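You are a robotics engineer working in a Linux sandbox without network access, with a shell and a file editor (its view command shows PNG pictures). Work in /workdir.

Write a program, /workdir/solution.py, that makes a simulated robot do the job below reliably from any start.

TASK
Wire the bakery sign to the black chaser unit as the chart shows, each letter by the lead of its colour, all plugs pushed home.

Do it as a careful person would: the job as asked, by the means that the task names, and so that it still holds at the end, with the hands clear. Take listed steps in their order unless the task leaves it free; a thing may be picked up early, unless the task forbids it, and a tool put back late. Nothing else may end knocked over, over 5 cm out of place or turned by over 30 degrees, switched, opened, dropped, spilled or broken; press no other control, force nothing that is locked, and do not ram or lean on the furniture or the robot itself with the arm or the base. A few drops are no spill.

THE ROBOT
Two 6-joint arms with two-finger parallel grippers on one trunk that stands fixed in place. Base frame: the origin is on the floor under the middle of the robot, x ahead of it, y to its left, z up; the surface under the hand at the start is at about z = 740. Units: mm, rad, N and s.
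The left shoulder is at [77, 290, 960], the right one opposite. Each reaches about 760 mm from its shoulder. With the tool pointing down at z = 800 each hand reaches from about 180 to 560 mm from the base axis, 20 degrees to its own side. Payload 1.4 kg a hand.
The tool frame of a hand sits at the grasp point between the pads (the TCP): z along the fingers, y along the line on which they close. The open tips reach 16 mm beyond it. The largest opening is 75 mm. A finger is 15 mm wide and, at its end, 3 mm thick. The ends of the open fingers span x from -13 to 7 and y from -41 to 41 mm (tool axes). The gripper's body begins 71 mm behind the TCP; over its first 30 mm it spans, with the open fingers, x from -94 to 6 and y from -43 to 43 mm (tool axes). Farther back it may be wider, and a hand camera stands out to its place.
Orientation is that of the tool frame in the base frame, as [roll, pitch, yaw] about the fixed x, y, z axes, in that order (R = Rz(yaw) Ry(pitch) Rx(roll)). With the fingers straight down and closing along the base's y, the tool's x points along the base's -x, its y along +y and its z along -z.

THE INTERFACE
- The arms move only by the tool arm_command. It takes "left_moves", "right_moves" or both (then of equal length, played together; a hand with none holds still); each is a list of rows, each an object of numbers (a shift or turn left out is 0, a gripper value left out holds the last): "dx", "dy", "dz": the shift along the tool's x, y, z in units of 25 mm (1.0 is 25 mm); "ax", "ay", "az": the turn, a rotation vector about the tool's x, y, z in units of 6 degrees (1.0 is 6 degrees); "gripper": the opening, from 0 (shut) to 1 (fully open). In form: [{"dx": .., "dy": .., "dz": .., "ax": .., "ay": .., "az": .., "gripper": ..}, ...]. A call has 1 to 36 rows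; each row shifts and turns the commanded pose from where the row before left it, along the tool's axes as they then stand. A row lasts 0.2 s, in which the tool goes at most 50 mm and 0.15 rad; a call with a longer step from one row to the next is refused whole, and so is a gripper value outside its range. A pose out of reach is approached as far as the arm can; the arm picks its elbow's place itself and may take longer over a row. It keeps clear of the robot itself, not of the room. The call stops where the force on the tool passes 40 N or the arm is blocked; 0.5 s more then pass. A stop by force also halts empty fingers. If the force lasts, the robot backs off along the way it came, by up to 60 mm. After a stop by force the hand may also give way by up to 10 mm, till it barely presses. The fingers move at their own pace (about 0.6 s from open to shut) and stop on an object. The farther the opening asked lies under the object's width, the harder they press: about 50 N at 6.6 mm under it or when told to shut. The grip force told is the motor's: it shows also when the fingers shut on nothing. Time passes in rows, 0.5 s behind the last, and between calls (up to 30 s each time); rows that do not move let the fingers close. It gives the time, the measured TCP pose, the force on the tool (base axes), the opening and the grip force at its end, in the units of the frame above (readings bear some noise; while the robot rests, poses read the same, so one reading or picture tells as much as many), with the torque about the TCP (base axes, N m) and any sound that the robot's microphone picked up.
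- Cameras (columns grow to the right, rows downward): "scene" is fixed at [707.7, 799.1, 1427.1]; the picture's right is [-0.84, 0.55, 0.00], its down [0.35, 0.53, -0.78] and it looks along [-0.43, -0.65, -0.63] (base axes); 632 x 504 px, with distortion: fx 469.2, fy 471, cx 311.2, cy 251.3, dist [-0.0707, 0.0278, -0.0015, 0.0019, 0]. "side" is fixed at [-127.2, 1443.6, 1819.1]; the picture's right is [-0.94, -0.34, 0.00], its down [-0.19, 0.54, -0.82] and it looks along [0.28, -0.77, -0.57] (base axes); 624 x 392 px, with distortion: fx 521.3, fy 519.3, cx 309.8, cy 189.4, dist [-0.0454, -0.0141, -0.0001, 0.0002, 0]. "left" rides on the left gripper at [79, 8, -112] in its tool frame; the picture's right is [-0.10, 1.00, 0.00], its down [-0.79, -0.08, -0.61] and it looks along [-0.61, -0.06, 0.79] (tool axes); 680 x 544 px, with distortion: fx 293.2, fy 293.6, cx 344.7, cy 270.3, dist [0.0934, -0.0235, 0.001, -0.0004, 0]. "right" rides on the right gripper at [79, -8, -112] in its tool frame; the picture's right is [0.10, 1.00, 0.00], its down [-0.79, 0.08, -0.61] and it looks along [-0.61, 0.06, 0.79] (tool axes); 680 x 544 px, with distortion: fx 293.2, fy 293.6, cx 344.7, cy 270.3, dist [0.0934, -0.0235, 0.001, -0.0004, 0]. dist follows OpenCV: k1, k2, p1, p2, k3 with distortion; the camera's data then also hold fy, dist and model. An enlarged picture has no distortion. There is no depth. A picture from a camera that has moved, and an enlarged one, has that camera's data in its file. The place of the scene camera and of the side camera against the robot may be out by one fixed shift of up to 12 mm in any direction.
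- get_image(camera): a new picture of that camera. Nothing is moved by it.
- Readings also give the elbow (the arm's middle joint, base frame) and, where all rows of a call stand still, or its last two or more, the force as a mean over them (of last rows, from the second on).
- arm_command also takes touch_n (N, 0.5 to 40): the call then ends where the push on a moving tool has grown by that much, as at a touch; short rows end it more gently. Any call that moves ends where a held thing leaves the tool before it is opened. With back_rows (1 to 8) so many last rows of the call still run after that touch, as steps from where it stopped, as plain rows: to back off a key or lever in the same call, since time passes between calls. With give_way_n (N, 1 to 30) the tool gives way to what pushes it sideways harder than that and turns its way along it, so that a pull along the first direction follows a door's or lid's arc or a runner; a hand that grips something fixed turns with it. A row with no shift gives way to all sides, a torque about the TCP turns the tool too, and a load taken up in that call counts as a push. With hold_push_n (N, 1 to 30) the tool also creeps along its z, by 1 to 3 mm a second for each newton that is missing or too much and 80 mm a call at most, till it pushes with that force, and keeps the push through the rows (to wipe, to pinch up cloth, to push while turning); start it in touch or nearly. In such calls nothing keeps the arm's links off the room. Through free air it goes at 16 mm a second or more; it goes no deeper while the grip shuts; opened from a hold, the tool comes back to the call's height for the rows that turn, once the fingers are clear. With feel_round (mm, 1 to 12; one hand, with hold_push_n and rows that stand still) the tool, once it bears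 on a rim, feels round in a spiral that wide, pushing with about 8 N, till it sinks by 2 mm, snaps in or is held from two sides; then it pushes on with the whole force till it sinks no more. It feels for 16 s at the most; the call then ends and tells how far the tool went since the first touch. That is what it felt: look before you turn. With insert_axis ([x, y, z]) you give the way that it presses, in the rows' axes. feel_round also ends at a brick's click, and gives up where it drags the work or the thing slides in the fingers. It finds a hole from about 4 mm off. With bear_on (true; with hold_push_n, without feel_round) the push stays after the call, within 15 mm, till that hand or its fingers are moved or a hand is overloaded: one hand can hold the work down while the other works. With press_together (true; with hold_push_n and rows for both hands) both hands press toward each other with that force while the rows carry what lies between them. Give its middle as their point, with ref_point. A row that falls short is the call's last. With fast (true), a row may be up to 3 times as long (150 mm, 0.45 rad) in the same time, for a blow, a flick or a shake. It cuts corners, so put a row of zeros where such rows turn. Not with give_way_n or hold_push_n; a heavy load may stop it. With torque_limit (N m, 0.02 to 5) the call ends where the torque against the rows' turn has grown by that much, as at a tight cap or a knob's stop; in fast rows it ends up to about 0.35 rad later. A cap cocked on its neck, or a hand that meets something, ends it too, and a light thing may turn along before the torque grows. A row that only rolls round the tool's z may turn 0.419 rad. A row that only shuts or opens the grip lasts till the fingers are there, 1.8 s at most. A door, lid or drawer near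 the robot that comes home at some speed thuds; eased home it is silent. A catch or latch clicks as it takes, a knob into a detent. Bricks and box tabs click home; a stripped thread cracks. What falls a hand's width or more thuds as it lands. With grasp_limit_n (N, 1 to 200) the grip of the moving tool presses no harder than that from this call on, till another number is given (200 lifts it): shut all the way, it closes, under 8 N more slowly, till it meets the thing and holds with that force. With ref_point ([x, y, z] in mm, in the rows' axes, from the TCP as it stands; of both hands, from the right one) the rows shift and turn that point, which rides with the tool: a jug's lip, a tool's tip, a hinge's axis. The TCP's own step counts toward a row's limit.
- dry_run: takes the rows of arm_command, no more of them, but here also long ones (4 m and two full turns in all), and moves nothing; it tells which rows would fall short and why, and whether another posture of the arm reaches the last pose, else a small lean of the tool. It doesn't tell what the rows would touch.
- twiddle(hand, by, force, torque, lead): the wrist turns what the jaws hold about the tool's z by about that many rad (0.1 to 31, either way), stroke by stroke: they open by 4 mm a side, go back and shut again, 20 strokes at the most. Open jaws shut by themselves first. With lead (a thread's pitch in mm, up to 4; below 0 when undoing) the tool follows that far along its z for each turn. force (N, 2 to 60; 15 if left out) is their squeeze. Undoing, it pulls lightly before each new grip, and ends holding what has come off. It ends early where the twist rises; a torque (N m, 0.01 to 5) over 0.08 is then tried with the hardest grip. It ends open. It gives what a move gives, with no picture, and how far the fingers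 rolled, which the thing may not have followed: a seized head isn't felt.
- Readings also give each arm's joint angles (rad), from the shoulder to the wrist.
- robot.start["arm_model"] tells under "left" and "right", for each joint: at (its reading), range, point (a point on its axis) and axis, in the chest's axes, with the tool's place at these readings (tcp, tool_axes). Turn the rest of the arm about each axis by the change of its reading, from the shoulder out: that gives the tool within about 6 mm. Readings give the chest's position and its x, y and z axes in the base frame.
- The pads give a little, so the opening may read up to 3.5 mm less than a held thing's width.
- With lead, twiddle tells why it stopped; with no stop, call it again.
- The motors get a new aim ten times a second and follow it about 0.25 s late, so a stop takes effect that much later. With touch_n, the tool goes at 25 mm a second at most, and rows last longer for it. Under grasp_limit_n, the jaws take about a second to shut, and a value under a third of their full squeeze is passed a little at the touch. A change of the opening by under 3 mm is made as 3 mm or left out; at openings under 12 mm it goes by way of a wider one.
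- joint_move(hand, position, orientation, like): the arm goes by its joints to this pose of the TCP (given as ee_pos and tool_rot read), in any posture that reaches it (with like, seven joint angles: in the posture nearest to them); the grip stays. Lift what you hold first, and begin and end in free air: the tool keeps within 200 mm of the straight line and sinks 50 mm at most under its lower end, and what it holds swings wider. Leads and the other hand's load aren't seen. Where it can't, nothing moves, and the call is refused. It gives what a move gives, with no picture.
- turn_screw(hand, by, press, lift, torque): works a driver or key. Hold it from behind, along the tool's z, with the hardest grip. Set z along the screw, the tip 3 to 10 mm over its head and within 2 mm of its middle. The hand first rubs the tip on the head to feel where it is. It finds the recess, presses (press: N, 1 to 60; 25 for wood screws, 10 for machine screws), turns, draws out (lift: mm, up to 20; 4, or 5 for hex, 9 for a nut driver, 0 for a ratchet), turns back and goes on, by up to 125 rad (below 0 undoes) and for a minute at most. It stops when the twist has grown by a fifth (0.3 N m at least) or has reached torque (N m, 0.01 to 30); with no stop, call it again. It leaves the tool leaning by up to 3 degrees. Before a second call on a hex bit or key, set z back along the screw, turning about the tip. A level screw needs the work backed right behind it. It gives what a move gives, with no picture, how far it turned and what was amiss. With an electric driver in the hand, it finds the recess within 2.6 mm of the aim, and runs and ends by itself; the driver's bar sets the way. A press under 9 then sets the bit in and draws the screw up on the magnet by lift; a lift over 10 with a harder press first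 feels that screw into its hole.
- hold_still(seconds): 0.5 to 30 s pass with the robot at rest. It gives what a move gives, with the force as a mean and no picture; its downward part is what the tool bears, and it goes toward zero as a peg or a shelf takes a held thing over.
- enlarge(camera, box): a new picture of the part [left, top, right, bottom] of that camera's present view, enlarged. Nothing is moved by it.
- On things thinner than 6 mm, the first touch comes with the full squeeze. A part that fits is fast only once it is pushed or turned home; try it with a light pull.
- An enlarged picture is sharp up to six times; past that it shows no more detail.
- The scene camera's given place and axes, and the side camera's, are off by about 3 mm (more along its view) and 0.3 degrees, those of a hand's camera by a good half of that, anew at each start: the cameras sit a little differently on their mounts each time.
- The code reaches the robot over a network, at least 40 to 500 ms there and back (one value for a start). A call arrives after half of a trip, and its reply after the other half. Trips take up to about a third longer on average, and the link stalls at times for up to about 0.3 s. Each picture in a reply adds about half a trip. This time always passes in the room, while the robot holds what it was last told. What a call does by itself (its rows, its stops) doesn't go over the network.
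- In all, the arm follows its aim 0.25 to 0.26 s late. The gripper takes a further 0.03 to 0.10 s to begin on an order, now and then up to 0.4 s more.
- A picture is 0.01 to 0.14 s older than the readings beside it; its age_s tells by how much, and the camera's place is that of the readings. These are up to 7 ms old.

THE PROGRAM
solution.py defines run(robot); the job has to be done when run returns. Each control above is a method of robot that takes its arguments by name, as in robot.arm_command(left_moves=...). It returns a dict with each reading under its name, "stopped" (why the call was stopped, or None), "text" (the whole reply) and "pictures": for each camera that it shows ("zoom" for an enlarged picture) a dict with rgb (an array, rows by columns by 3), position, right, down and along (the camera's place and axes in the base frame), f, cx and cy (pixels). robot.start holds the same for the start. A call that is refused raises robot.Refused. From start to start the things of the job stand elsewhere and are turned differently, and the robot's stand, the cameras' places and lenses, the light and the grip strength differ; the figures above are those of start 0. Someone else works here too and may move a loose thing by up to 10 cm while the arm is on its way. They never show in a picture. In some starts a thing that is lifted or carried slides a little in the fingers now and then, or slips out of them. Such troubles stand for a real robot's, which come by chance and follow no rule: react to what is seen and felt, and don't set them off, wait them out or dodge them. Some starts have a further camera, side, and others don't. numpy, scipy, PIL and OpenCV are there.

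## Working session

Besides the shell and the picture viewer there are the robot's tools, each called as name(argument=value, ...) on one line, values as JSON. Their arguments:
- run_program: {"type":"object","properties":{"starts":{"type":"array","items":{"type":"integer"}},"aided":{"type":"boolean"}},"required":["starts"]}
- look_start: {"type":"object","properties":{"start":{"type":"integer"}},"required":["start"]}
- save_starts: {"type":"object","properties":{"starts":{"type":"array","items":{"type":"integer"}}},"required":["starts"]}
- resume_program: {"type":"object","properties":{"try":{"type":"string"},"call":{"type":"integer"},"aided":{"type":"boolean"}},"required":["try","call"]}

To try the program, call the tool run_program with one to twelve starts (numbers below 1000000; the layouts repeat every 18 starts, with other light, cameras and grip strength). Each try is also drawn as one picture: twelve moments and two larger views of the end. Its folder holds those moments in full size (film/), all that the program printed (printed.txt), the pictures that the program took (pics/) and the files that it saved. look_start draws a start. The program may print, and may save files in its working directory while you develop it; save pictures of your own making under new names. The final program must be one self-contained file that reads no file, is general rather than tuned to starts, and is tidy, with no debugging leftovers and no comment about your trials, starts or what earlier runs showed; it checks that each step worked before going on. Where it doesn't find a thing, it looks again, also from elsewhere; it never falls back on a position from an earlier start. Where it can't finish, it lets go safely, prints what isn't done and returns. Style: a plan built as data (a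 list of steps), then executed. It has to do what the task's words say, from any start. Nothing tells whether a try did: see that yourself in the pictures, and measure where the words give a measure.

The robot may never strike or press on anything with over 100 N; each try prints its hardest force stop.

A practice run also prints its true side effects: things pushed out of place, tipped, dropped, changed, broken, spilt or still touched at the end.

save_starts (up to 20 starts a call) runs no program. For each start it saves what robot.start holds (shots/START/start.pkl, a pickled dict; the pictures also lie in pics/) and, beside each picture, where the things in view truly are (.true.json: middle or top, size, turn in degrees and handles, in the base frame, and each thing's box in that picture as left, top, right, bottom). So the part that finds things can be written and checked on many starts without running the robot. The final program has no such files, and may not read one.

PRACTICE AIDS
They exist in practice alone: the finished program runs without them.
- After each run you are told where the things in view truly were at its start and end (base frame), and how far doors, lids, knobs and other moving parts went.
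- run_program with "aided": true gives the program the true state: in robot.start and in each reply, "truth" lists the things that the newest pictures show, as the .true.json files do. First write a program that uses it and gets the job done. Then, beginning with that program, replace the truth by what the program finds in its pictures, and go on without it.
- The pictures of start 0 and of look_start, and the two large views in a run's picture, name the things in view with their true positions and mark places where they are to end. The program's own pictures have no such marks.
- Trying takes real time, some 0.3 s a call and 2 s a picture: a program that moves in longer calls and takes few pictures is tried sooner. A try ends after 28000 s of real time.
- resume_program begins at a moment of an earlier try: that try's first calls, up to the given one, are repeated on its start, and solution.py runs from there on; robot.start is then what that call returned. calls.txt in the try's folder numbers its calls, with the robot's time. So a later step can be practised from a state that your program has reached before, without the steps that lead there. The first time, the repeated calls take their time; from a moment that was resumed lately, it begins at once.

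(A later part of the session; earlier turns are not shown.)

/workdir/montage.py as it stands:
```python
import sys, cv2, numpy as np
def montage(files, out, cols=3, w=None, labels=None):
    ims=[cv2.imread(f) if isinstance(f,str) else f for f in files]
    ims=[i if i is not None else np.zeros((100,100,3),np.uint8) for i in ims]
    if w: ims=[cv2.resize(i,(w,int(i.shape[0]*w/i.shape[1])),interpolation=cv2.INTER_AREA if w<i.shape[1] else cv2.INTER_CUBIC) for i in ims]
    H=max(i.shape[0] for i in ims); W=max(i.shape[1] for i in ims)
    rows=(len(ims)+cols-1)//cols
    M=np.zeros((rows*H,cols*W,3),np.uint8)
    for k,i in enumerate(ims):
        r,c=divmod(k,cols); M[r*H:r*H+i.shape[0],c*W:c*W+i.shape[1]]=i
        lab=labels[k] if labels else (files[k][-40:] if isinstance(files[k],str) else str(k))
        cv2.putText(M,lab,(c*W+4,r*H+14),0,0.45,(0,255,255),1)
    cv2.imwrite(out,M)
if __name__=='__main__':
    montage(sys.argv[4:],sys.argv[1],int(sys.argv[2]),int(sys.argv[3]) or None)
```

View /workdir/v/a.png

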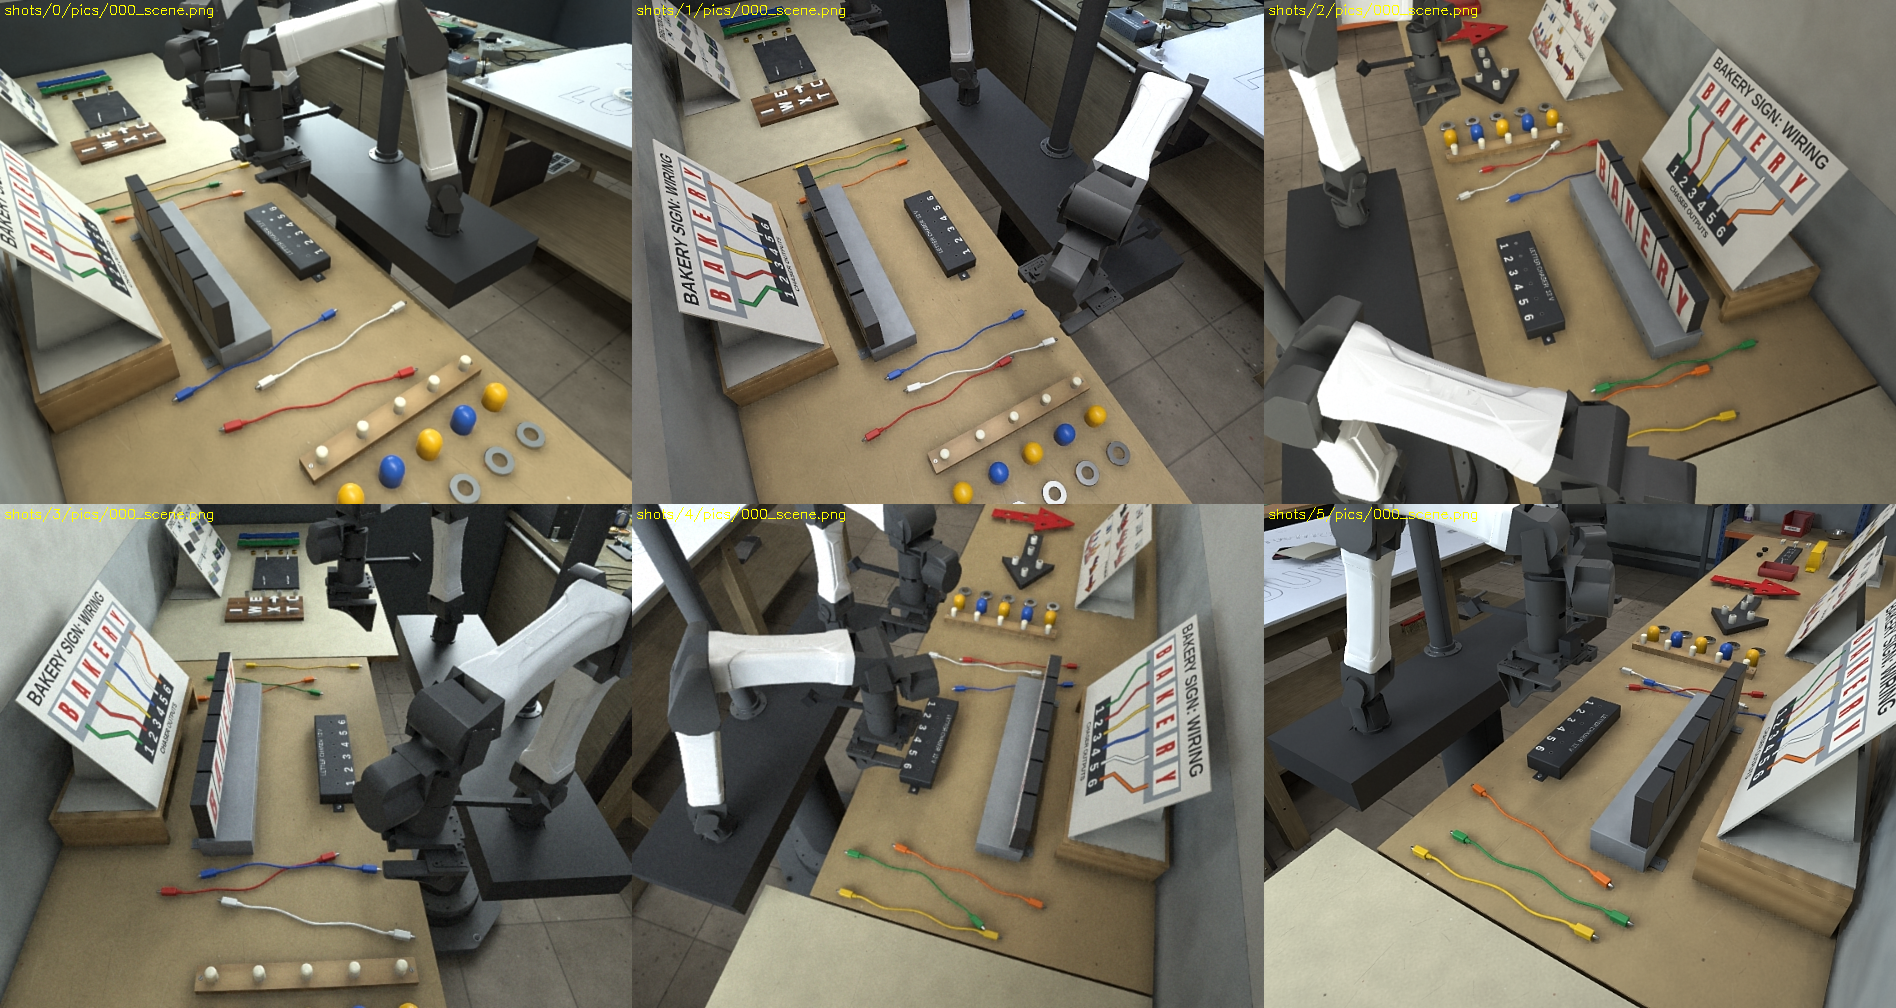

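View /workdir/v/b.png

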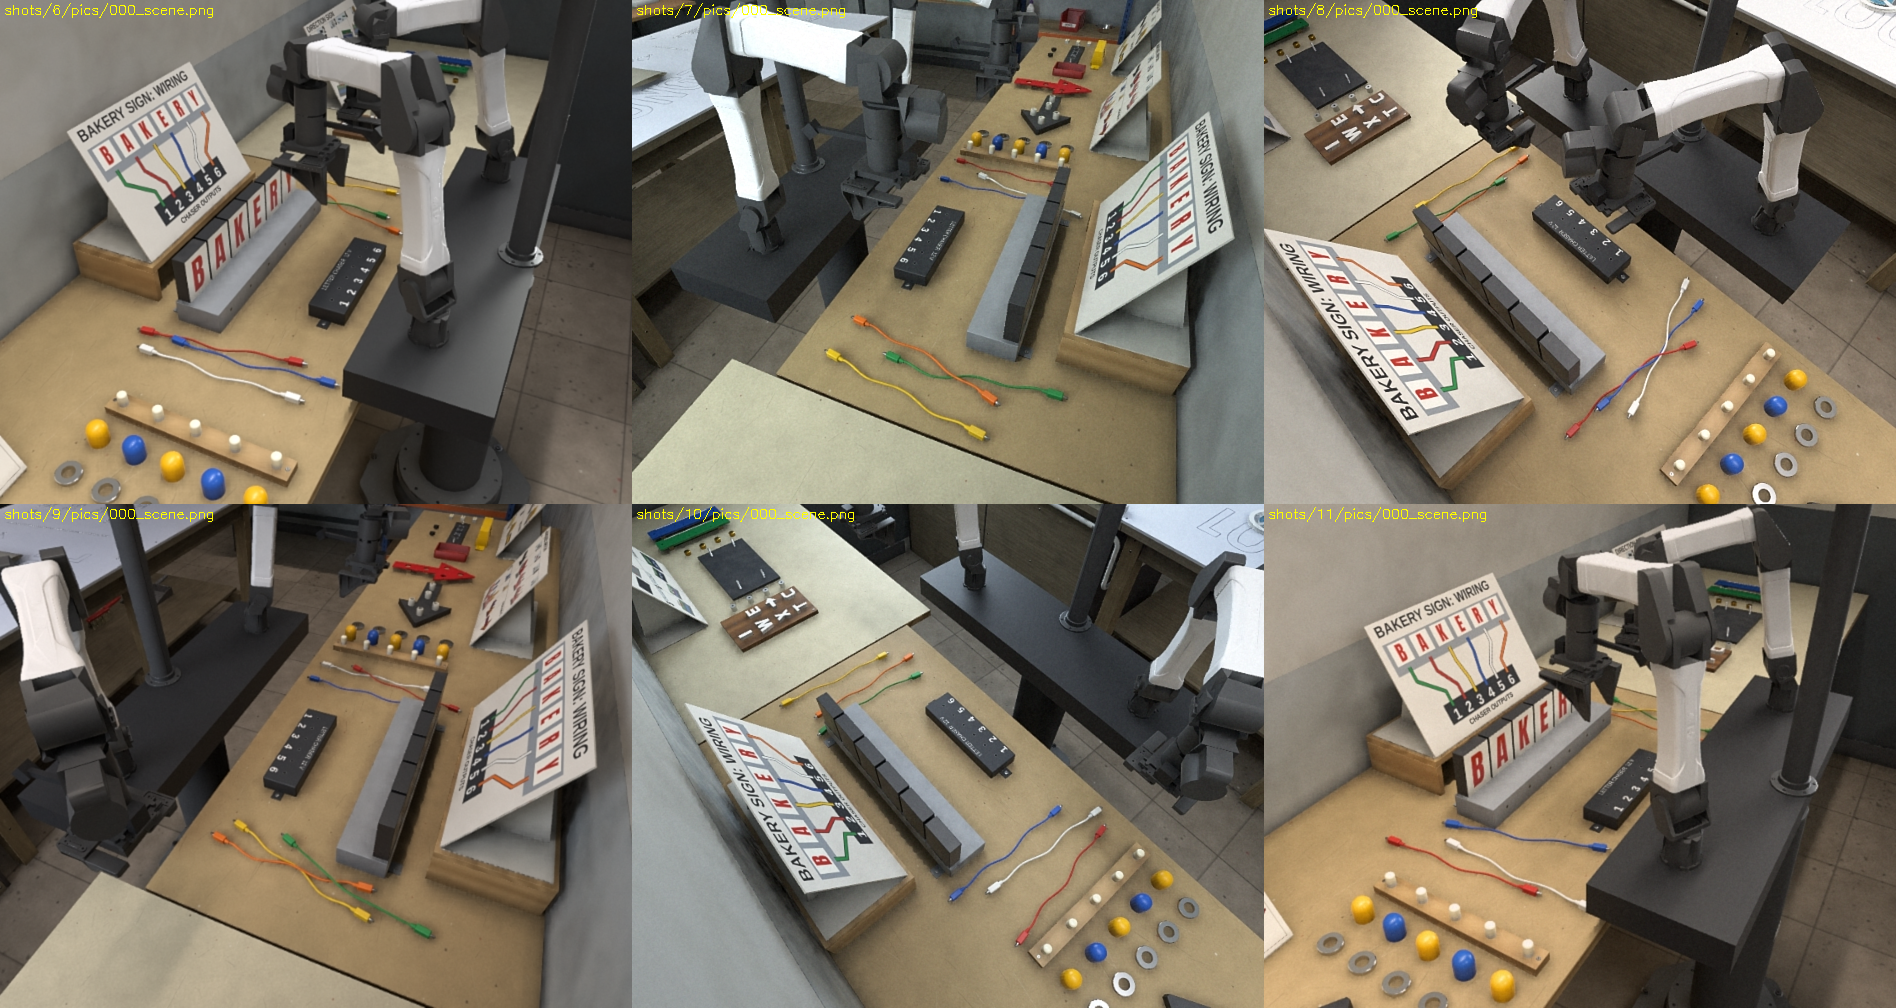

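View /workdir/v/c.png

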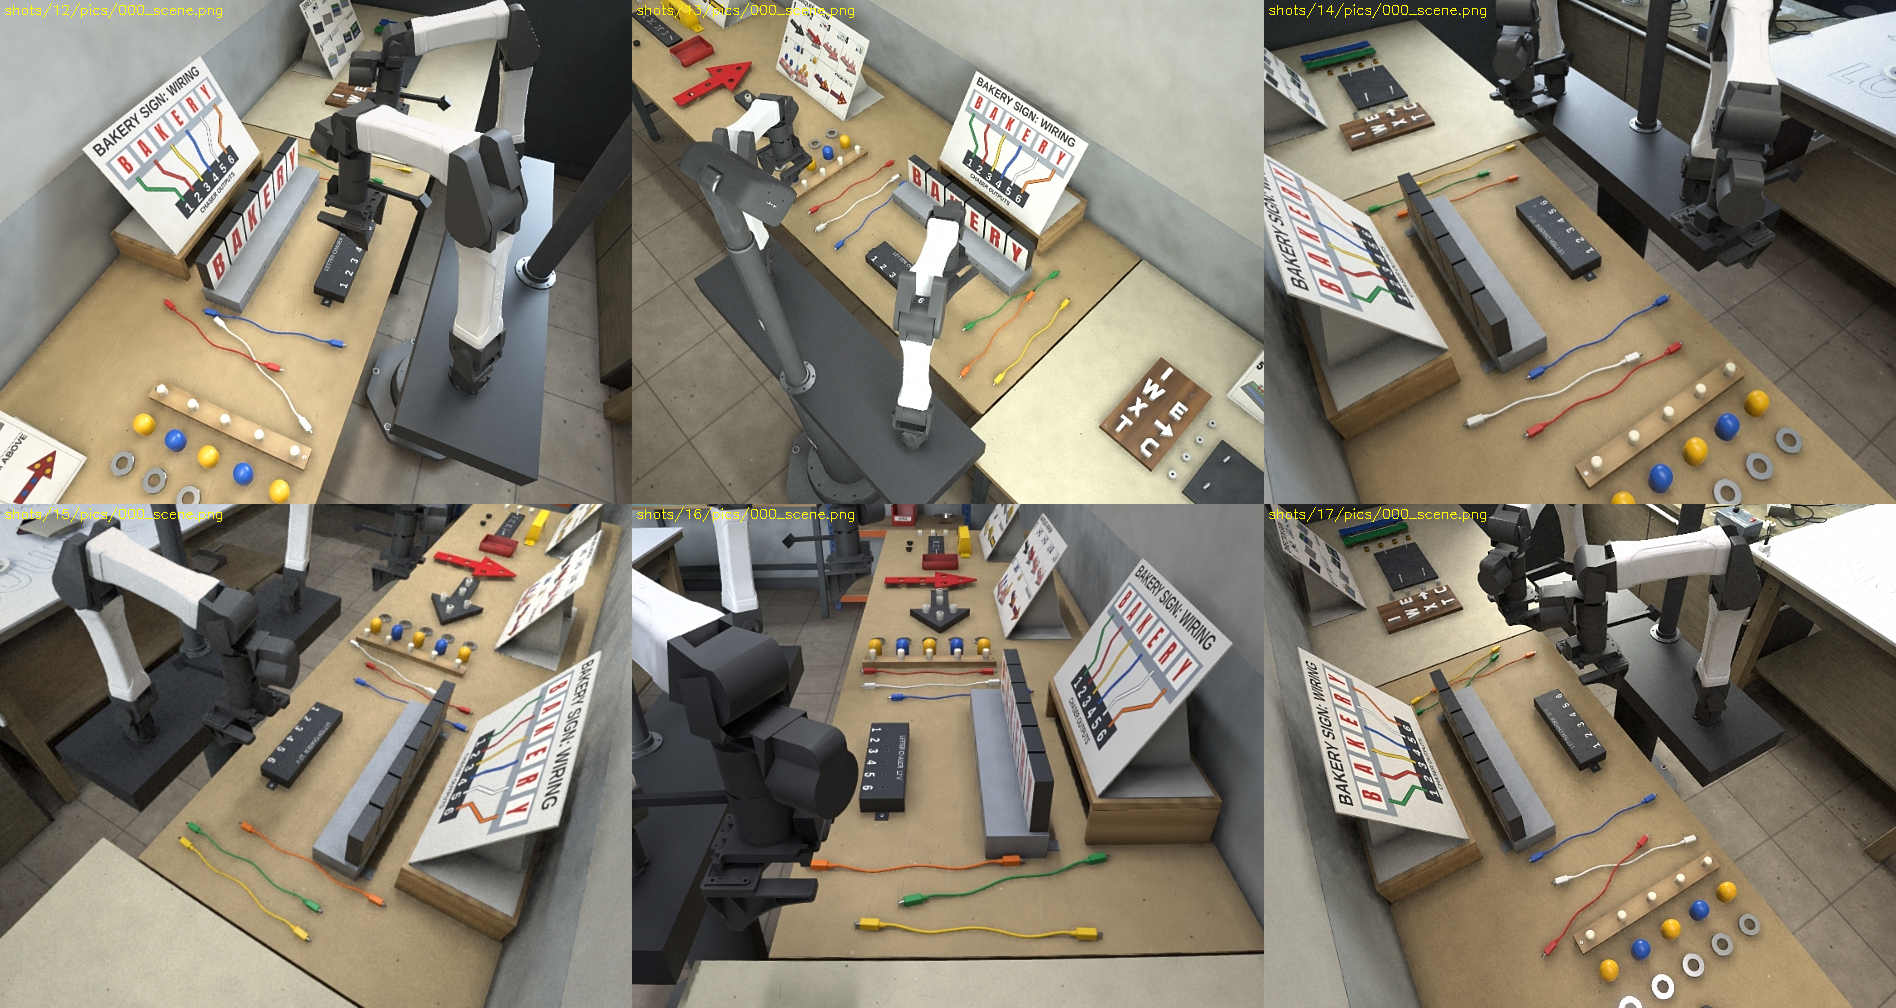

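```bash
cd /workdir && python3 montage.py v/a.png 3 620 shots/{1,2,3,4,5,6}/pics/000_left.png shots/{1,2,3}/pics/000_right.png
cat > truth.py <<'EOF'
import json,glob,pickle,numpy as np
for s in range(18):
    T={}
    for f in glob.glob(f'shots/{s}/pics/*.true.json'):
        for t in json.load(open(f))['things']:
            T[(t['name'],tuple(t['centre']))]=t
    st=pickle.load(open(f'shots/{s}/start.pkl','rb'))
    print('start',s,'L',st['left_ee_pos'],'R',st['right_ee_pos'],'chest',st['chest position'],list(st['pictures']), st['arm_model']['left']['point'][0], [ (st['pictures'][c]['rgb'].shape, st['pictures'][c]['f']) for c in ('left','right')])
    for c in 'green red yellow blue white orange'.split():
        print('   ',c,[(k[1],T[k].get('yaw'),T[k].get('tilt')) for k in sorted(T) if k[0]==c+' barrel plug'])
    print('   other',{k[0] for k in T if 'plug' not in k[0] and 'lead' not in k[0]})
EOF
python3 truth.py
```

```text
start 0 L [310.6, 128.3, 967.2] R [296.3, -154.1, 966.6] chest [-0.0, -0.0, 960.1] ['scene', 'right', 'left', 'side'] [60.0, 300.0, -40.9] [((544, 680, 3), 293.2), ((544, 680, 3), 293.2)]
    green [((313.0, -290.0, 746.0), -98.0, 90), ((616.0, -333.0, 746.0), -98.0, 90)]
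    red [((296.0, 472.0, 746.0), -104.0, 90), ((593.0, 399.0, 746.0), -104.0, 90)]
    yellow [((193.0, -341.0, 746.0), -93.0, 90), ((499.0, -359.0, 746.0), -93.0, 90)]
    blue [((330.0, 286.0, 746.0), -87.0, 90), ((636.0, 302.0, 746.0), -87.0, 90)]
    white [((202.0, 345.0, 746.0), -88.0, 90), ((508.0, 356.0, 746.0), -88.0, 90)]
    orange []
   other set()
start 1 L [268.4, 451.3, 1008.1] R [255.8, -469.5, 1020.6] chest [0.1, 0.2, 960.1] ['scene', 'right', 'left', 'side'] [60.0, 300.0, -40.9] [((544, 680, 3), 293.2), ((544, 680, 3), 293.2)]
    green [((281.0, -315.0, 746.0), -89.0, 90), ((588.0, -309.0, 746.0), -89.0, 90)]
    red [((360.0, 414.0, 746.0), -89.0, 90), ((666.0, 427.0, 746.0), -87.0, 90)]
    yellow [((280.0, -350.0, 746.0), -94.0, 90), ((586.0, -372.0, 746.0), -94.0, 90)]
    blue [((274.0, 332.0, 746.0), -89.0, 90), ((581.0, 335.0, 746.0), -89.0, 90)]
    white [((252.0, 420.0, 746.0), -98.0, 90), ((555.0, 378.0, 746.0), -98.0, 90)]
    orange []
   other set()
start 2 L [246.1, 481.6, 965.1] R [277.8, -442.7, 965.2] chest [-0.1, 0.1, 959.9] ['scene', 'right', 'left', 'side'] [60.0, 300.0, -40.9] [((544, 680, 3), 293.2), ((544, 680, 3), 293.2)]
    green [((444.0, -186.0, 746.0), -91.0, 90), ((751.0, -194.0, 746.0), -91.0, 90)]
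    red [((381.0, 493.0, 746.0), -87.0, 90), ((687.0, 509.0, 746.0), -85.0, 90)]
    yellow [((333.0, -273.0, 746.0), -97.0, 90), ((637.0, -311.0, 746.0), -97.0, 90)]
    blue [((421.0, 363.0, 746.0), -79.0, 90), ((722.0, 421.0, 746.0), -79.0, 90)]
    white [((305.0, 412.0, 746.0), -75.0, 90), ((583.0, 534.0, 747.0), -55.0, 89)]
    orange []
   other set()
start 3 L [275.4, 449.8, 965.4] R [300.0, -145.6, 1007.6] chest [0.0, -0.1, 960.0] ['scene', 'right', 'left', 'side'] [60.0, 300.0, -40.9] [((544, 680, 3), 293.2), ((544, 680, 3), 293.2)]
    green [((412.0, -218.0, 746.0), -110.0, 90), ((705.0, -297.0, 746.0), -89.0, 90)]
    red [((413.0, 304.0, 746.0), -74.0, 90), ((708.0, 367.0, 746.0), -93.0, 90)]
    yellow [((292.0, -339.0, 746.0), -93.0, 90), ((598.0, -357.0, 746.0), -93.0, 90)]
    blue [((337.0, 333.0, 746.0), -98.0, 90), ((640.0, 332.0, 746.0), -77.0, 90)]
    white [((298.0, 463.0, 746.0), -104.0, 90), ((596.0, 391.0, 746.0), -104.0, 90)]
    orange []
   other set()
start 4 L [285.4, 176.6, 1023.7] R [318.2, -101.6, 967.2] chest [-0.0, 0.0, 960.1] ['scene', 'right', 'left', 'side'] [60.0, 300.0, -40.9] [((544, 680, 3), 293.2), ((544, 680, 3), 293.2)]
    green [((305.0, -241.0, 746.0), -89.0, 90), ((597.0, -309.0, 753.0), -121.0, 98)]
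    red [((400.0, 404.0, 746.0), -80.0, 90), ((701.0, 461.0, 746.0), -79.0, 90)]
    yellow [((323.0, -326.0, 746.0), -90.0, 90), ((629.0, -324.0, 746.0), -90.0, 90)]
    blue [((407.0, 287.0, 746.0), -71.0, 90), ((697.0, 385.0, 746.0), -71.0, 90)]
    white [((299.0, 396.0, 746.0), -93.0, 90), ((605.0, 404.0, 746.0), -89.0, 90)]
    orange []
   other set()
start 5 L [271.0, 42.8, 967.5] R [348.3, -189.7, 966.9] chest [0.1, -0.2, 960.0] ['scene', 'right', 'left', 'side'] [60.0, 300.0, -40.9] [((544, 680, 3), 293.2), ((544, 680, 3), 293.2)]
    green [((307.0, -357.0, 746.0), -90.0, 90), ((613.0, -357.0, 746.0), -90.0, 90)]
    red [((344.0, 250.0, 746.0), -67.0, 90), ((621.0, 379.0, 746.0), -67.0, 90)]
    yellow [((275.0, -418.0, 746.0), -87.0, 90), ((581.0, -402.0, 746.0), -87.0, 90)]
    blue [((366.0, 292.0, 747.0), -94.0, 88), ((671.0, 285.0, 746.0), -89.0, 90)]
    white [((290.0, 317.0, 746.0), -94.0, 90), ((595.0, 304.0, 746.0), -89.0, 90)]
    orange []
   other set()
start 6 L [294.7, 156.8, 1017.0] R [268.5, -70.2, 1015.1] chest [-0.1, -0.0, 959.9] ['scene', 'right', 'left', 'side'] [60.0, 300.0, -40.9] [((544, 680, 3), 293.2), ((544, 680, 3), 293.2)]
    green [((304.0, -192.0, 746.0), -99.0, 90), ((609.0, -197.0, 746.0), -88.0, 90)]
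    red [((287.0, 352.0, 746.0), -82.0, 90), ((590.0, 398.0, 746.0), -82.0, 90)]
    yellow [((318.0, -311.0, 746.0), -88.0, 90), ((625.0, -299.0, 746.0), -88.0, 90)]
    blue [((212.0, 374.0, 746.0), -86.0, 90), ((518.0, 396.0, 746.0), -93.0, 90)]
    white [((255.0, 432.0, 746.0), -88.0, 90), ((561.0, 441.0, 746.0), -88.0, 90)]
    orange []
   other set()
start 7 L [299.2, 405.2, 964.3] R [298.1, -261.1, 1001.4] chest [0.0, 0.0, 960.1] ['scene', 'right', 'left', 'side'] [60.0, 300.0, -40.9] [((544, 680, 3), 293.2), ((544, 680, 3), 293.2)]
    green [((388.0, -387.0, 746.0), -95.0, 90), ((690.0, -354.0, 746.0), -89.0, 90)]
    red [((257.0, 357.0, 746.0), -95.0, 90), ((562.0, 329.0, 746.0), -95.0, 90)]
    yellow [((280.0, -426.0, 746.0), -98.0, 90), ((584.0, -471.0, 746.0), -98.0, 90)]
    blue [((250.0, 236.0, 746.0), -93.0, 90), ((556.0, 241.0, 746.0), -85.0, 90)]
    white [((350.0, 296.0, 746.0), -108.0, 90), ((641.0, 200.0, 746.0), -109.0, 90)]
    orange []
   other set()
start 8 L [318.5, 99.7, 966.6] R [337.4, -203.5, 966.8] chest [-0.1, -0.0, 960.0] ['scene', 'right', 'left', 'side'] [60.0, 300.0, -40.9] [((544, 680, 3), 293.2), ((544, 680, 3), 293.2)]
    green [((354.0, -290.0, 747.0), -100.0, 89), ((655.0, -345.0, 746.0), -100.0, 90)]
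    red [((355.0, 343.0, 748.0), -114.0, 86), ((653.0, 291.0, 746.0), -90.0, 90)]
    yellow [((244.0, -357.0, 746.0), -93.0, 90), ((550.0, -373.0, 746.0), -93.0, 90)]
    blue [((268.0, 299.0, 746.0), -87.0, 90), ((574.0, 298.0, 747.0), -94.0, 89)]
    white [((249.0, 247.0, 746.0), -72.0, 90), ((538.0, 346.0, 746.0), -78.0, 90)]
    orange []
   other set()
start 9 L [280.5, 433.2, 964.7] R [240.1, -488.5, 965.7] chest [0.2, 0.1, 960.1] ['scene', 'right', 'left', 'side'] [60.0, 300.0, -40.9] [((544, 680, 3), 293.2), ((544, 680, 3), 293.2)]
    green [((405.0, -251.0, 746.0), 157.0, 90), ((697.0, -337.0, 746.0), -149.0, 90)]
    red [((343.0, 376.0, 747.0), -109.0, 89), ((638.0, 297.0, 746.0), -102.0, 90)]
    yellow [((299.0, -257.0, 746.0), -106.0, 90), ((591.0, -348.0, 746.0), -101.0, 90)]
    blue [((245.0, 280.0, 746.0), -92.0, 90), ((552.0, 272.0, 746.0), -92.0, 90)]
    white [((252.0, 361.0, 746.0), -93.0, 90), ((559.0, 357.0, 746.0), -91.0, 90)]
    orange []
   other set()
start 10 L [268.2, 455.9, 990.6] R [256.2, -466.8, 1020.6] chest [-0.0, -0.1, 960.0] ['scene', 'right', 'left', 'side'] [60.0, 300.0, -40.9] [((544, 680, 3), 293.2), ((544, 680, 3), 293.2)]
    green [((359.0, -210.0, 746.0), -102.0, 90), ((662.0, -219.0, 746.0), -80.0, 90)]
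    red [((323.0, 434.0, 746.0), -82.0, 90), ((627.0, 478.0, 746.0), -82.0, 90)]
    yellow [((388.0, -336.0, 746.0), -96.0, 90), ((693.0, -366.0, 746.0), -96.0, 90)]
    blue [((366.0, 331.0, 746.0), -91.0, 90), ((672.0, 326.0, 746.0), -91.0, 90)]
    white [((295.0, 395.0, 746.0), -95.0, 90), ((601.0, 367.0, 746.0), -95.0, 90)]
    orange []
   other set()
start 11 L [294.5, 159.6, 1007.9] R [298.5, -150.3, 967.2] chest [0.0, -0.0, 960.0] ['scene', 'right', 'left', 'side'] [60.0, 300.0, -40.9] [((544, 680, 3), 293.2), ((544, 680, 3), 293.2)]
    green [((208.0, -288.0, 746.0), -89.0, 90), ((511.0, -321.0, 746.0), -103.0, 90)]
    red [((296.0, 399.0, 746.0), -85.0, 90), ((602.0, 426.0, 746.0), -85.0, 90)]
    yellow [((322.0, -346.0, 747.0), -64.0, 90), ((610.0, -251.0, 746.0), -86.0, 90)]
    blue [((245.0, 235.0, 746.0), -73.0, 90), ((538.0, 326.0, 746.0), -73.0, 90)]
    white [((190.0, 382.0, 746.0), -92.0, 90), ((497.0, 372.0, 746.0), -92.0, 90)]
    orange []
   other set()
start 12 L [313.9, 113.4, 967.7] R [344.4, -192.3, 966.6] chest [-0.0, -0.0, 960.0] ['scene', 'right', 'left', 'side'] [60.0, 300.0, -40.9] [((544, 680, 3), 293.2), ((544, 680, 3), 293.2)]
    green [((388.0, -282.0, 746.0), -95.0, 90), ((693.0, -309.0, 746.0), -95.0, 90)]
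    red [((427.0, 382.0, 747.0), -86.0, 89), ((728.0, 338.0, 746.0), -108.0, 90)]
    yellow [((321.0, -368.0, 746.0), -85.0, 90), ((626.0, -342.0, 746.0), -85.0, 90)]
    blue [((321.0, 276.0, 746.0), -81.0, 90), ((624.0, 318.0, 746.0), -82.0, 90)]
    white [((318.0, 466.0, 746.0), -119.0, 90), ((592.0, 332.0, 746.0), -109.0, 90)]
    orange []
   other set()
start 13 L [248.5, 477.7, 965.3] R [316.8, -104.3, 967.3] chest [-0.1, -0.0, 960.1] ['scene', 'right', 'left', 'side'] [60.0, 300.0, -40.9] [((544, 680, 3), 293.2), ((544, 680, 3), 293.2)]
    green [((404.0, -150.0, 746.0), -100.0, 90), ((706.0, -204.0, 746.0), -100.0, 90)]
    red [((353.0, 485.0, 746.0), -93.0, 90), ((659.0, 468.0, 746.0), -93.0, 90)]
    yellow [((346.0, -315.0, 746.0), -85.0, 90), ((652.0, -290.0, 746.0), -85.0, 90)]
    blue [((322.0, 320.0, 746.0), -81.0, 90), ((625.0, 368.0, 746.0), -81.0, 90)]
    white [((323.0, 414.0, 746.0), -92.0, 90), ((630.0, 406.0, 746.0), -92.0, 90)]
    orange []
   other set()
start 14 L [219.1, 508.9, 965.7] R [272.3, -29.3, 966.5] chest [-0.2, -0.2, 959.9] ['scene', 'right', 'left', 'side'] [60.0, 300.0, -40.9] [((544, 680, 3), 293.2), ((544, 680, 3), 293.2)]
    green [((366.0, -190.0, 746.0), -94.0, 90), ((672.0, -212.0, 746.0), -94.0, 90)]
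    red [((303.0, 525.0, 746.0), -92.0, 90), ((609.0, 517.0, 746.0), -92.0, 90)]
    yellow [((243.0, -264.0, 746.0), -87.0, 90), ((549.0, -246.0, 746.0), -87.0, 90)]
    blue [((246.0, 423.0, 746.0), -90.0, 90), ((552.0, 424.0, 746.0), -90.0, 90)]
    white [((385.0, 497.0, 746.0), -100.0, 90), ((687.0, 446.0, 746.0), -100.0, 90)]
    orange []
   other set()
start 15 L [298.1, 405.9, 964.7] R [299.6, -256.0, 966.5] chest [0.1, 0.1, 960.1] ['scene', 'right', 'left', 'side'] [60.0, 300.0, -40.9] [((544, 680, 3), 293.2), ((544, 680, 3), 293.2)]
    green [((255.0, -385.0, 746.0), -92.0, 90), ((561.0, -397.0, 746.0), -92.0, 90)]
    red [((336.0, 310.0, 746.0), -100.0, 90), ((639.0, 272.0, 746.0), -89.0, 90)]
    yellow [((265.0, -422.0, 746.0), -96.0, 90), ((570.0, -453.0, 746.0), -96.0, 90)]
    blue [((343.0, 228.0, 746.0), -95.0, 90), ((649.0, 204.0, 746.0), -95.0, 90)]
    white [((241.0, 383.0, 746.0), -108.0, 90), ((534.0, 296.0, 746.0), -104.0, 90)]
    orange []
   other set()
start 16 L [245.2, 489.7, 966.0] R [280.6, -440.6, 965.6] chest [0.0, -0.1, 960.2] ['scene', 'right', 'left', 'side'] [60.0, 300.0, -40.9] [((544, 680, 3), 293.2), ((544, 680, 3), 293.2)]
    green [((442.0, -253.0, 746.0), -74.0, 90), ((737.0, -168.0, 746.0), -74.0, 90)]
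    red [((306.0, 525.0, 746.0), -92.0, 90), ((613.0, 517.0, 746.0), -92.0, 90)]
    yellow [((382.0, -298.0, 746.0), -94.0, 90), ((688.0, -319.0, 746.0), -94.0, 90)]
    blue [((387.0, 382.0, 746.0), -85.0, 90), ((692.0, 407.0, 746.0), -85.0, 90)]
    white [((317.0, 441.0, 746.0), -87.0, 90), ((623.0, 458.0, 746.0), -87.0, 90)]
    orange []
   other set()
start 17 L [281.3, 180.3, 1013.8] R [311.2, -118.7, 967.6] chest [-0.1, -0.1, 960.0] ['scene', 'right', 'left', 'side'] [60.0, 300.0, -40.9] [((544, 680, 3), 293.2), ((544, 680, 3), 293.2)]
    green [((388.0, -281.0, 747.0), -61.0, 90), ((674.0, -180.0, 746.0), -86.0, 90)]
    red [((346.0, 457.0, 747.0), -73.0, 89), ((637.0, 552.0, 746.0), -72.0, 90)]
    yellow [((371.0, -315.0, 746.0), -73.0, 90), ((665.0, -226.0, 746.0), -72.0, 90)]
    blue [((267.0, 375.0, 746.0), -91.0, 90), ((573.0, 369.0, 746.0), -91.0, 90)]
    white [((251.0, 509.0, 746.0), -102.0, 90), ((551.0, 443.0, 746.0), -102.0, 90)]
    orange []
   other set()
```

View /workdir/v/a.png

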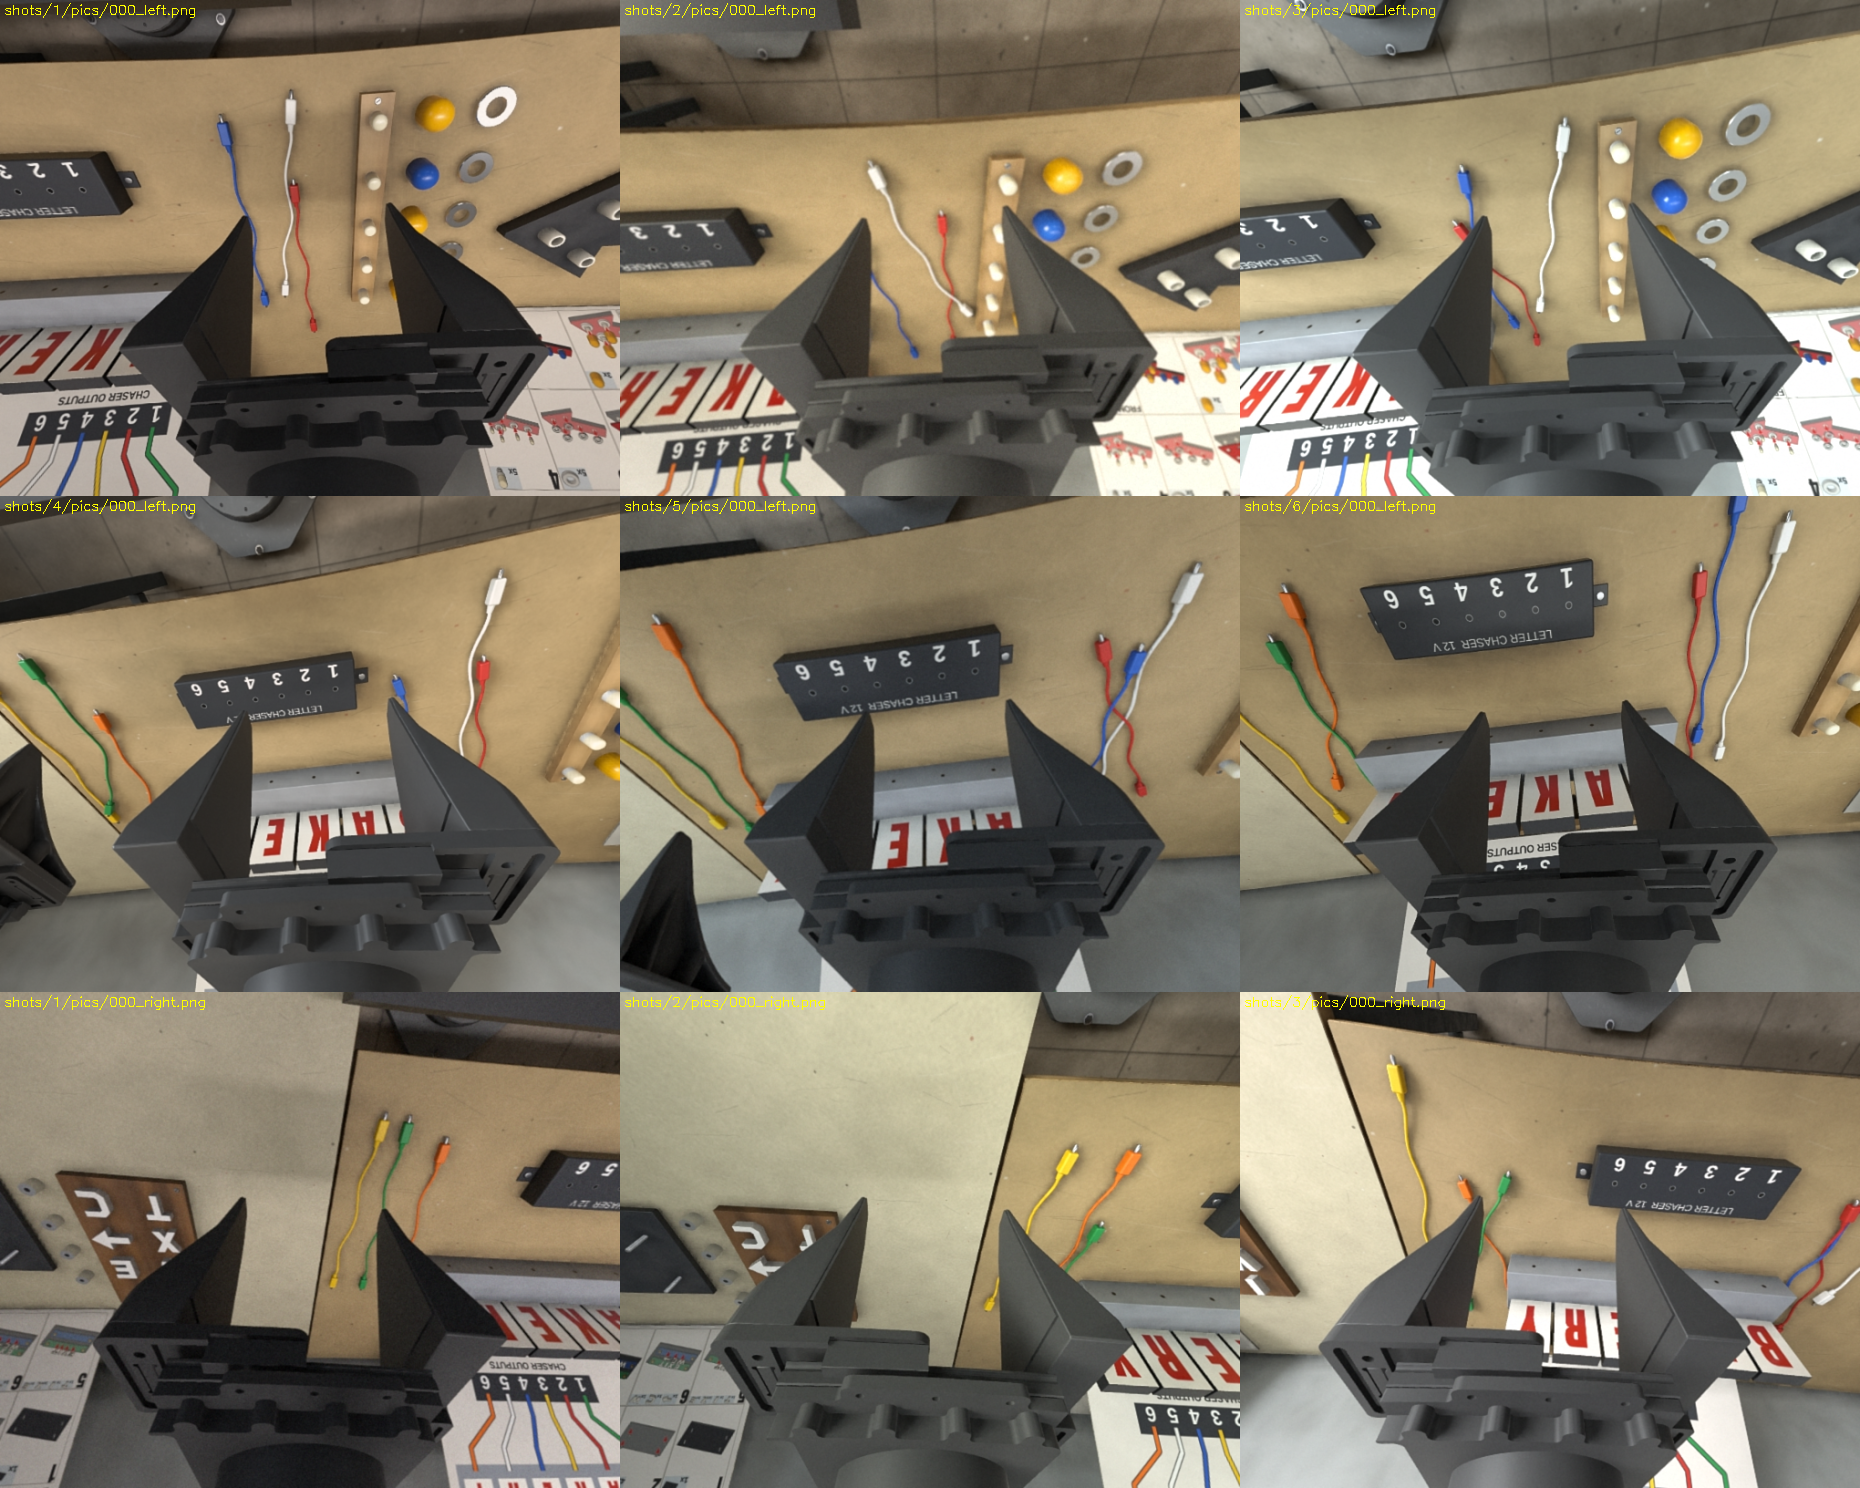

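```bash
cd /workdir && cat > solution.py <<'EOF'
import time, pickle
import numpy as np
from scipy.spatial.transform import Rotation as Rot

def pose(r, h):
    return np.array(r[h+'_ee_pos'], float), Rot.from_euler('xyz', r[h+'_tool_rot']).as_matrix()

def tool(yaw, tilt):
    return (Rot.from_euler('z', yaw, degrees=True) * Rot.from_euler('y', -tilt, degrees=True)).as_matrix() @ np.diag([-1., 1, -1])

def rows(p0, R0, p1, R1, step=25, astep=0.1, grip=None):
    rv = Rot.from_matrix(R0.T @ R1).as_rotvec()
    n = max(1, int(np.ceil(max(np.linalg.norm(p1-p0)/step, np.linalg.norm(rv)/astep))))
    out = []
    for i in range(n):
        R = R0 @ Rot.from_rotvec(rv*i/n).as_matrix()
        d = R.T @ (p1-p0)/n/25
        a = np.degrees(rv/n)/6
        row = dict(dx=d[0], dy=d[1], dz=d[2], ax=a[0], ay=a[1], az=a[2])
        if grip is not None: row['gripper'] = grip
        out.append({k: float(v) for k, v in row.items()})
    return out

def run(robot):
    r = robot.start
    print([a for a in dir(robot) if not a.startswith('_')])
    log = []
    cmd = {h: pose(r, h) for h in ('left', 'right')}
    def go(h, p, R, **k):
        p = np.array(p, float)
        rw = rows(*cmd[h], p, R, **k)
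        t = time.time()
        r = robot.arm_command(**{h+'_moves': rw})
        cmd[h] = (p, R)
        q, Q = pose(r, h)
        print('go', h, p, len(rw), 'err', np.round(q-p, 1), np.round(np.degrees(Rot.from_matrix(Q@R.T).as_rotvec()), 2), 'pics', list(r.get('pictures', {})), 'real', round(time.time()-t, 1), 't', r['time'], r['stopped'], r[h+'_ft_force'])
        return r
    def look(c):
        t = time.time()
        r = robot.get_image(camera=c)
        print('look', c, round(time.time()-t, 1), list(r.keys()))
        log.append(r)
        return r
    def zoom(c, box):
        t = time.time()
        r = robot.enlarge(camera=c, box=box)
        p = r['pictures']['zoom']
        print('zoom', c, box, round(time.time()-t, 1), list(r.keys()), {a: (b if a != 'rgb' else b.shape) for a, b in p.items()})
        print(r['text'])
        log.append(r)
    r = go('right', [300, -330, 960], tool(0, 0))
    print(r['text'])
    r = robot.arm_command(right_moves=[{}]); print(r['right_ee_pos'], r['right_tool_rot'])
    r = robot.arm_command(right_moves=[{}]); print(r['right_ee_pos'], r['right_tool_rot'])
    for i in range(6):
        r = robot.arm_command(right_moves=[{'dy': 1/25}]); print('dy', r['right_ee_pos'], r['right_tool_rot'])
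    for i in range(6):
        r = robot.arm_command(right_moves=[{'dy': -1/25}]); print('-dy', r['right_ee_pos'], r['right_tool_rot'])
    print(robot.dry_run(right_moves=[{'dx': -16}]))
    go('left', [330, 20, 900], tool(0, 0))
    r = look('left'); print(r['text'])
    zoom('left', [200, 60, 500, 300])
    go('left', [400, 20, 900], tool(0, 30))
    look('left')
    zoom('left', [100, 20, 600, 320])
    go('left', [400, 20, 1000], tool(0, 55))
    look('left')
    go('left', [480, 90, 800], tool(0, 30))
    look('left')
    zoom('left', [250, 150, 450, 300])
    look('scene'); look('side')
    go('left', [400, 250, 850], tool(0, 0))
    go('left', [345, 290, 790], tool(0, 0))
    look('left')
    zoom('left', [250, 150, 450, 330])
    pickle.dump(log, open('log.pkl', 'wb'))
EOF
```

```text
(no output)
```

run_program(starts=[0], aided=true)

```text
start 0: the program ran to its end; ended at 25 s after 33 calls; force stops 0; side effects: none; picture: runs/002_start0/film.png
truly, at the start (base frame, mm): green jumper lead middle [465.0, -312.0, 743.0]; green barrel plug middle [313.0, -290.0, 746.0], turned -98.0 degrees; green barrel plug middle [616.0, -333.0, 746.0], turned -98.0 degrees; red jumper lead middle [444.0, 435.0, 743.0]; red barrel plug middle [296.0, 472.0, 746.0], turned -104.0 degrees; red barrel plug middle [593.0, 399.0, 746.0], turned -104.0 degrees; yellow jumper lead middle [346.0, -350.0, 743.0]; yellow barrel plug middle [193.0, -341.0, 746.0], turned -93.0 degrees; yellow barrel plug middle [499.0, -359.0, 746.0], turned -93.0 degrees; blue jumper lead middle [483.0, 293.0, 743.0]; blue barrel plug middle [330.0, 286.0, 746.0], turned -87.0 degrees; blue barrel plug middle [636.0, 302.0, 746.0], turned -87.0 degrees; white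 jumper lead middle [355.0, 350.0, 743.0]; white barrel plug middle [202.0, 345.0, 746.0], turned -88.0 degrees; white barrel plug middle [508.0, 356.0, 746.0], turned -88.0 degrees; orange jumper lead middle [431.0, -240.0, 743.0]
truly, at the end (base frame, mm): green jumper lead middle [465.0, -312.0, 743.0]; green barrel plug middle [313.0, -290.0, 746.0], turned -98.0 degrees; green barrel plug middle [616.0, -333.0, 746.0], turned -98.0 degrees; red jumper lead middle [444.0, 435.0, 743.0]; red barrel plug middle [296.0, 472.0, 746.0], turned -104.0 degrees; red barrel plug middle [593.0, 399.0, 746.0], turned -104.0 degrees; yellow jumper lead middle [346.0, -350.0, 743.0]; yellow barrel plug middle [193.0, -341.0, 746.0], turned -93.0 degrees; yellow barrel plug middle [499.0, -359.0, 746.0], turned -93.0 degrees; blue jumper lead middle [483.0, 293.0, 743.0]; blue barrel plug middle [330.0, 286.0, 746.0], turned -87.0 degrees; blue barrel plug middle [636.0, 302.0, 746.0], turned -87.0 degrees; white jumper lead middle [355.0, 350.0, 743.0]; white barrel plug middle [202.0, 345.0, 746.0], turned -88.0 degrees; white barrel plug middle [508.0, 356.0, 746.0], turned -88.0 degrees; orange jumper lead middle [431.0, -240.0, 743.0]
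247.2,   29.9, 1013.9]), 'right': array([0.1012, 0.9948, 0.0034]), 'down': array([ 0.7854, -0.0821,  0.6136]), 'along': array([ 0.6108, -0.0595, -0.7896]), 'f': 679.8, 'cx': 328.2, 'cy': 472.9, 'age_s': 0.081, 'rgb': (545, 680, 3)}
2.32 times; it has an f, cx and cy of its own
go left [400.  20. 900.] 6 err [-0.5  0.3 -5.2] [-0.03  1.01  0.59] pics [] real 1.3 t 16.8 None [5.5, -6.1, 0.5]
look left 1.3 ['stopped', 'text', 'taken', 'truth', 'pictures']
zoom left [100, 20, 600, 320] 0.8 ['stopped', 'text', '1.43 times; it has an f, cx and cy of its own', 'truth', 'pictures'] {'position': array([275.1,  26.3, 954.1]), 'right': array([0.0759, 0.996 , 0.0473]), 'down': array([ 0.3924, -0.0734,  0.9169]), 'along': array([ 0.9167, -0.051 , -0.3963]), 'f': 419.9, 'cx': 332.9, 'cy': 372.0, 'age_s': 0.089, 'rgb': (545, 680, 3)}
1.43 times; it has an f, cx and cy of its own
go left [ 400.   20. 1000.] 5 err [ 2.4 -1.9 -3.8] [0.12 0.68 0.13] pics [] real 1.1 t 18.5 None [2.2, -3.2, 0.4]
look left 0.8 ['stopped', 'text', 'taken', 'truth', 'pictures']
go left [480.  90. 800.] 10 err [-2.9 -2.9 13.9] [-0.87 -0.43 -0.3 ] pics [] real 1.6 t 21.2 None [-10.7, 1.9, 4.8]
look left 0.9 ['stopped', 'text', 'taken', 'truth', 'pictures']
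zoom left [250, 150, 450, 300] 0.9 ['stopped', 'text', '3.44 times; it has an f, cx and cy of its own', 'truth', 'pictures'] {'position': array([351.5,  95.7, 869.8]), 'right': array([0.0886, 0.9954, 0.0351]), 'down': array([ 0.3664, -0.0653,  0.9282]), 'along': array([ 0.9262, -0.0694, -0.3706]), 'f': 1008.2, 'cx': 322.0, 'cy': 425.3, 'age_s': 0.079, 'rgb': (545, 680, 3)}
3.44 times; it has an f, cx and cy of its own
look scene 0.9 ['stopped', 'text', 'taken', 'truth', 'pictures']
look side 0.5 ['stopped', 'text', 'taken', 'truth', 'pictures']
go left [400. 250. 850.] 8 err [-4.7 -1.2 -7.5] [ 0.49  0.97 -0.04] pics [] real 1.7 t 23.7 None [-2.1, -1.6, -1.8]
go left [345. 290. 790.] 4 err [-2.8  0.9 -2.7] [ 0.49  0.69 -0.09] pics [] real 1.0 t 25.1 None [4.9, -1.4, 0.9]
look left 0.8 ['stopped', 'text', 'taken', 'truth', 'pictures']
zoom left [250, 150, 450, 330] 0.6 ['stopped', 'text', '3.07 times; it has an f, cx and cy of its own', 'truth', 'pictures'] {'position': array([263.9, 297.5, 900.1]), 'right': array([0.0991, 0.9951, 0.0073]), 'down': array([ 0.7937, -0.0835,  0.6025]), 'along': array([ 0.6001, -0.0539, -0.7981]), 'f': 898.8, 'cx': 324.1, 'cy': 363.2, 'age_s': 0.071, 'rgb': (545, 680, 3)}
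3.07 times; it has an f, cx and cy of its own
```

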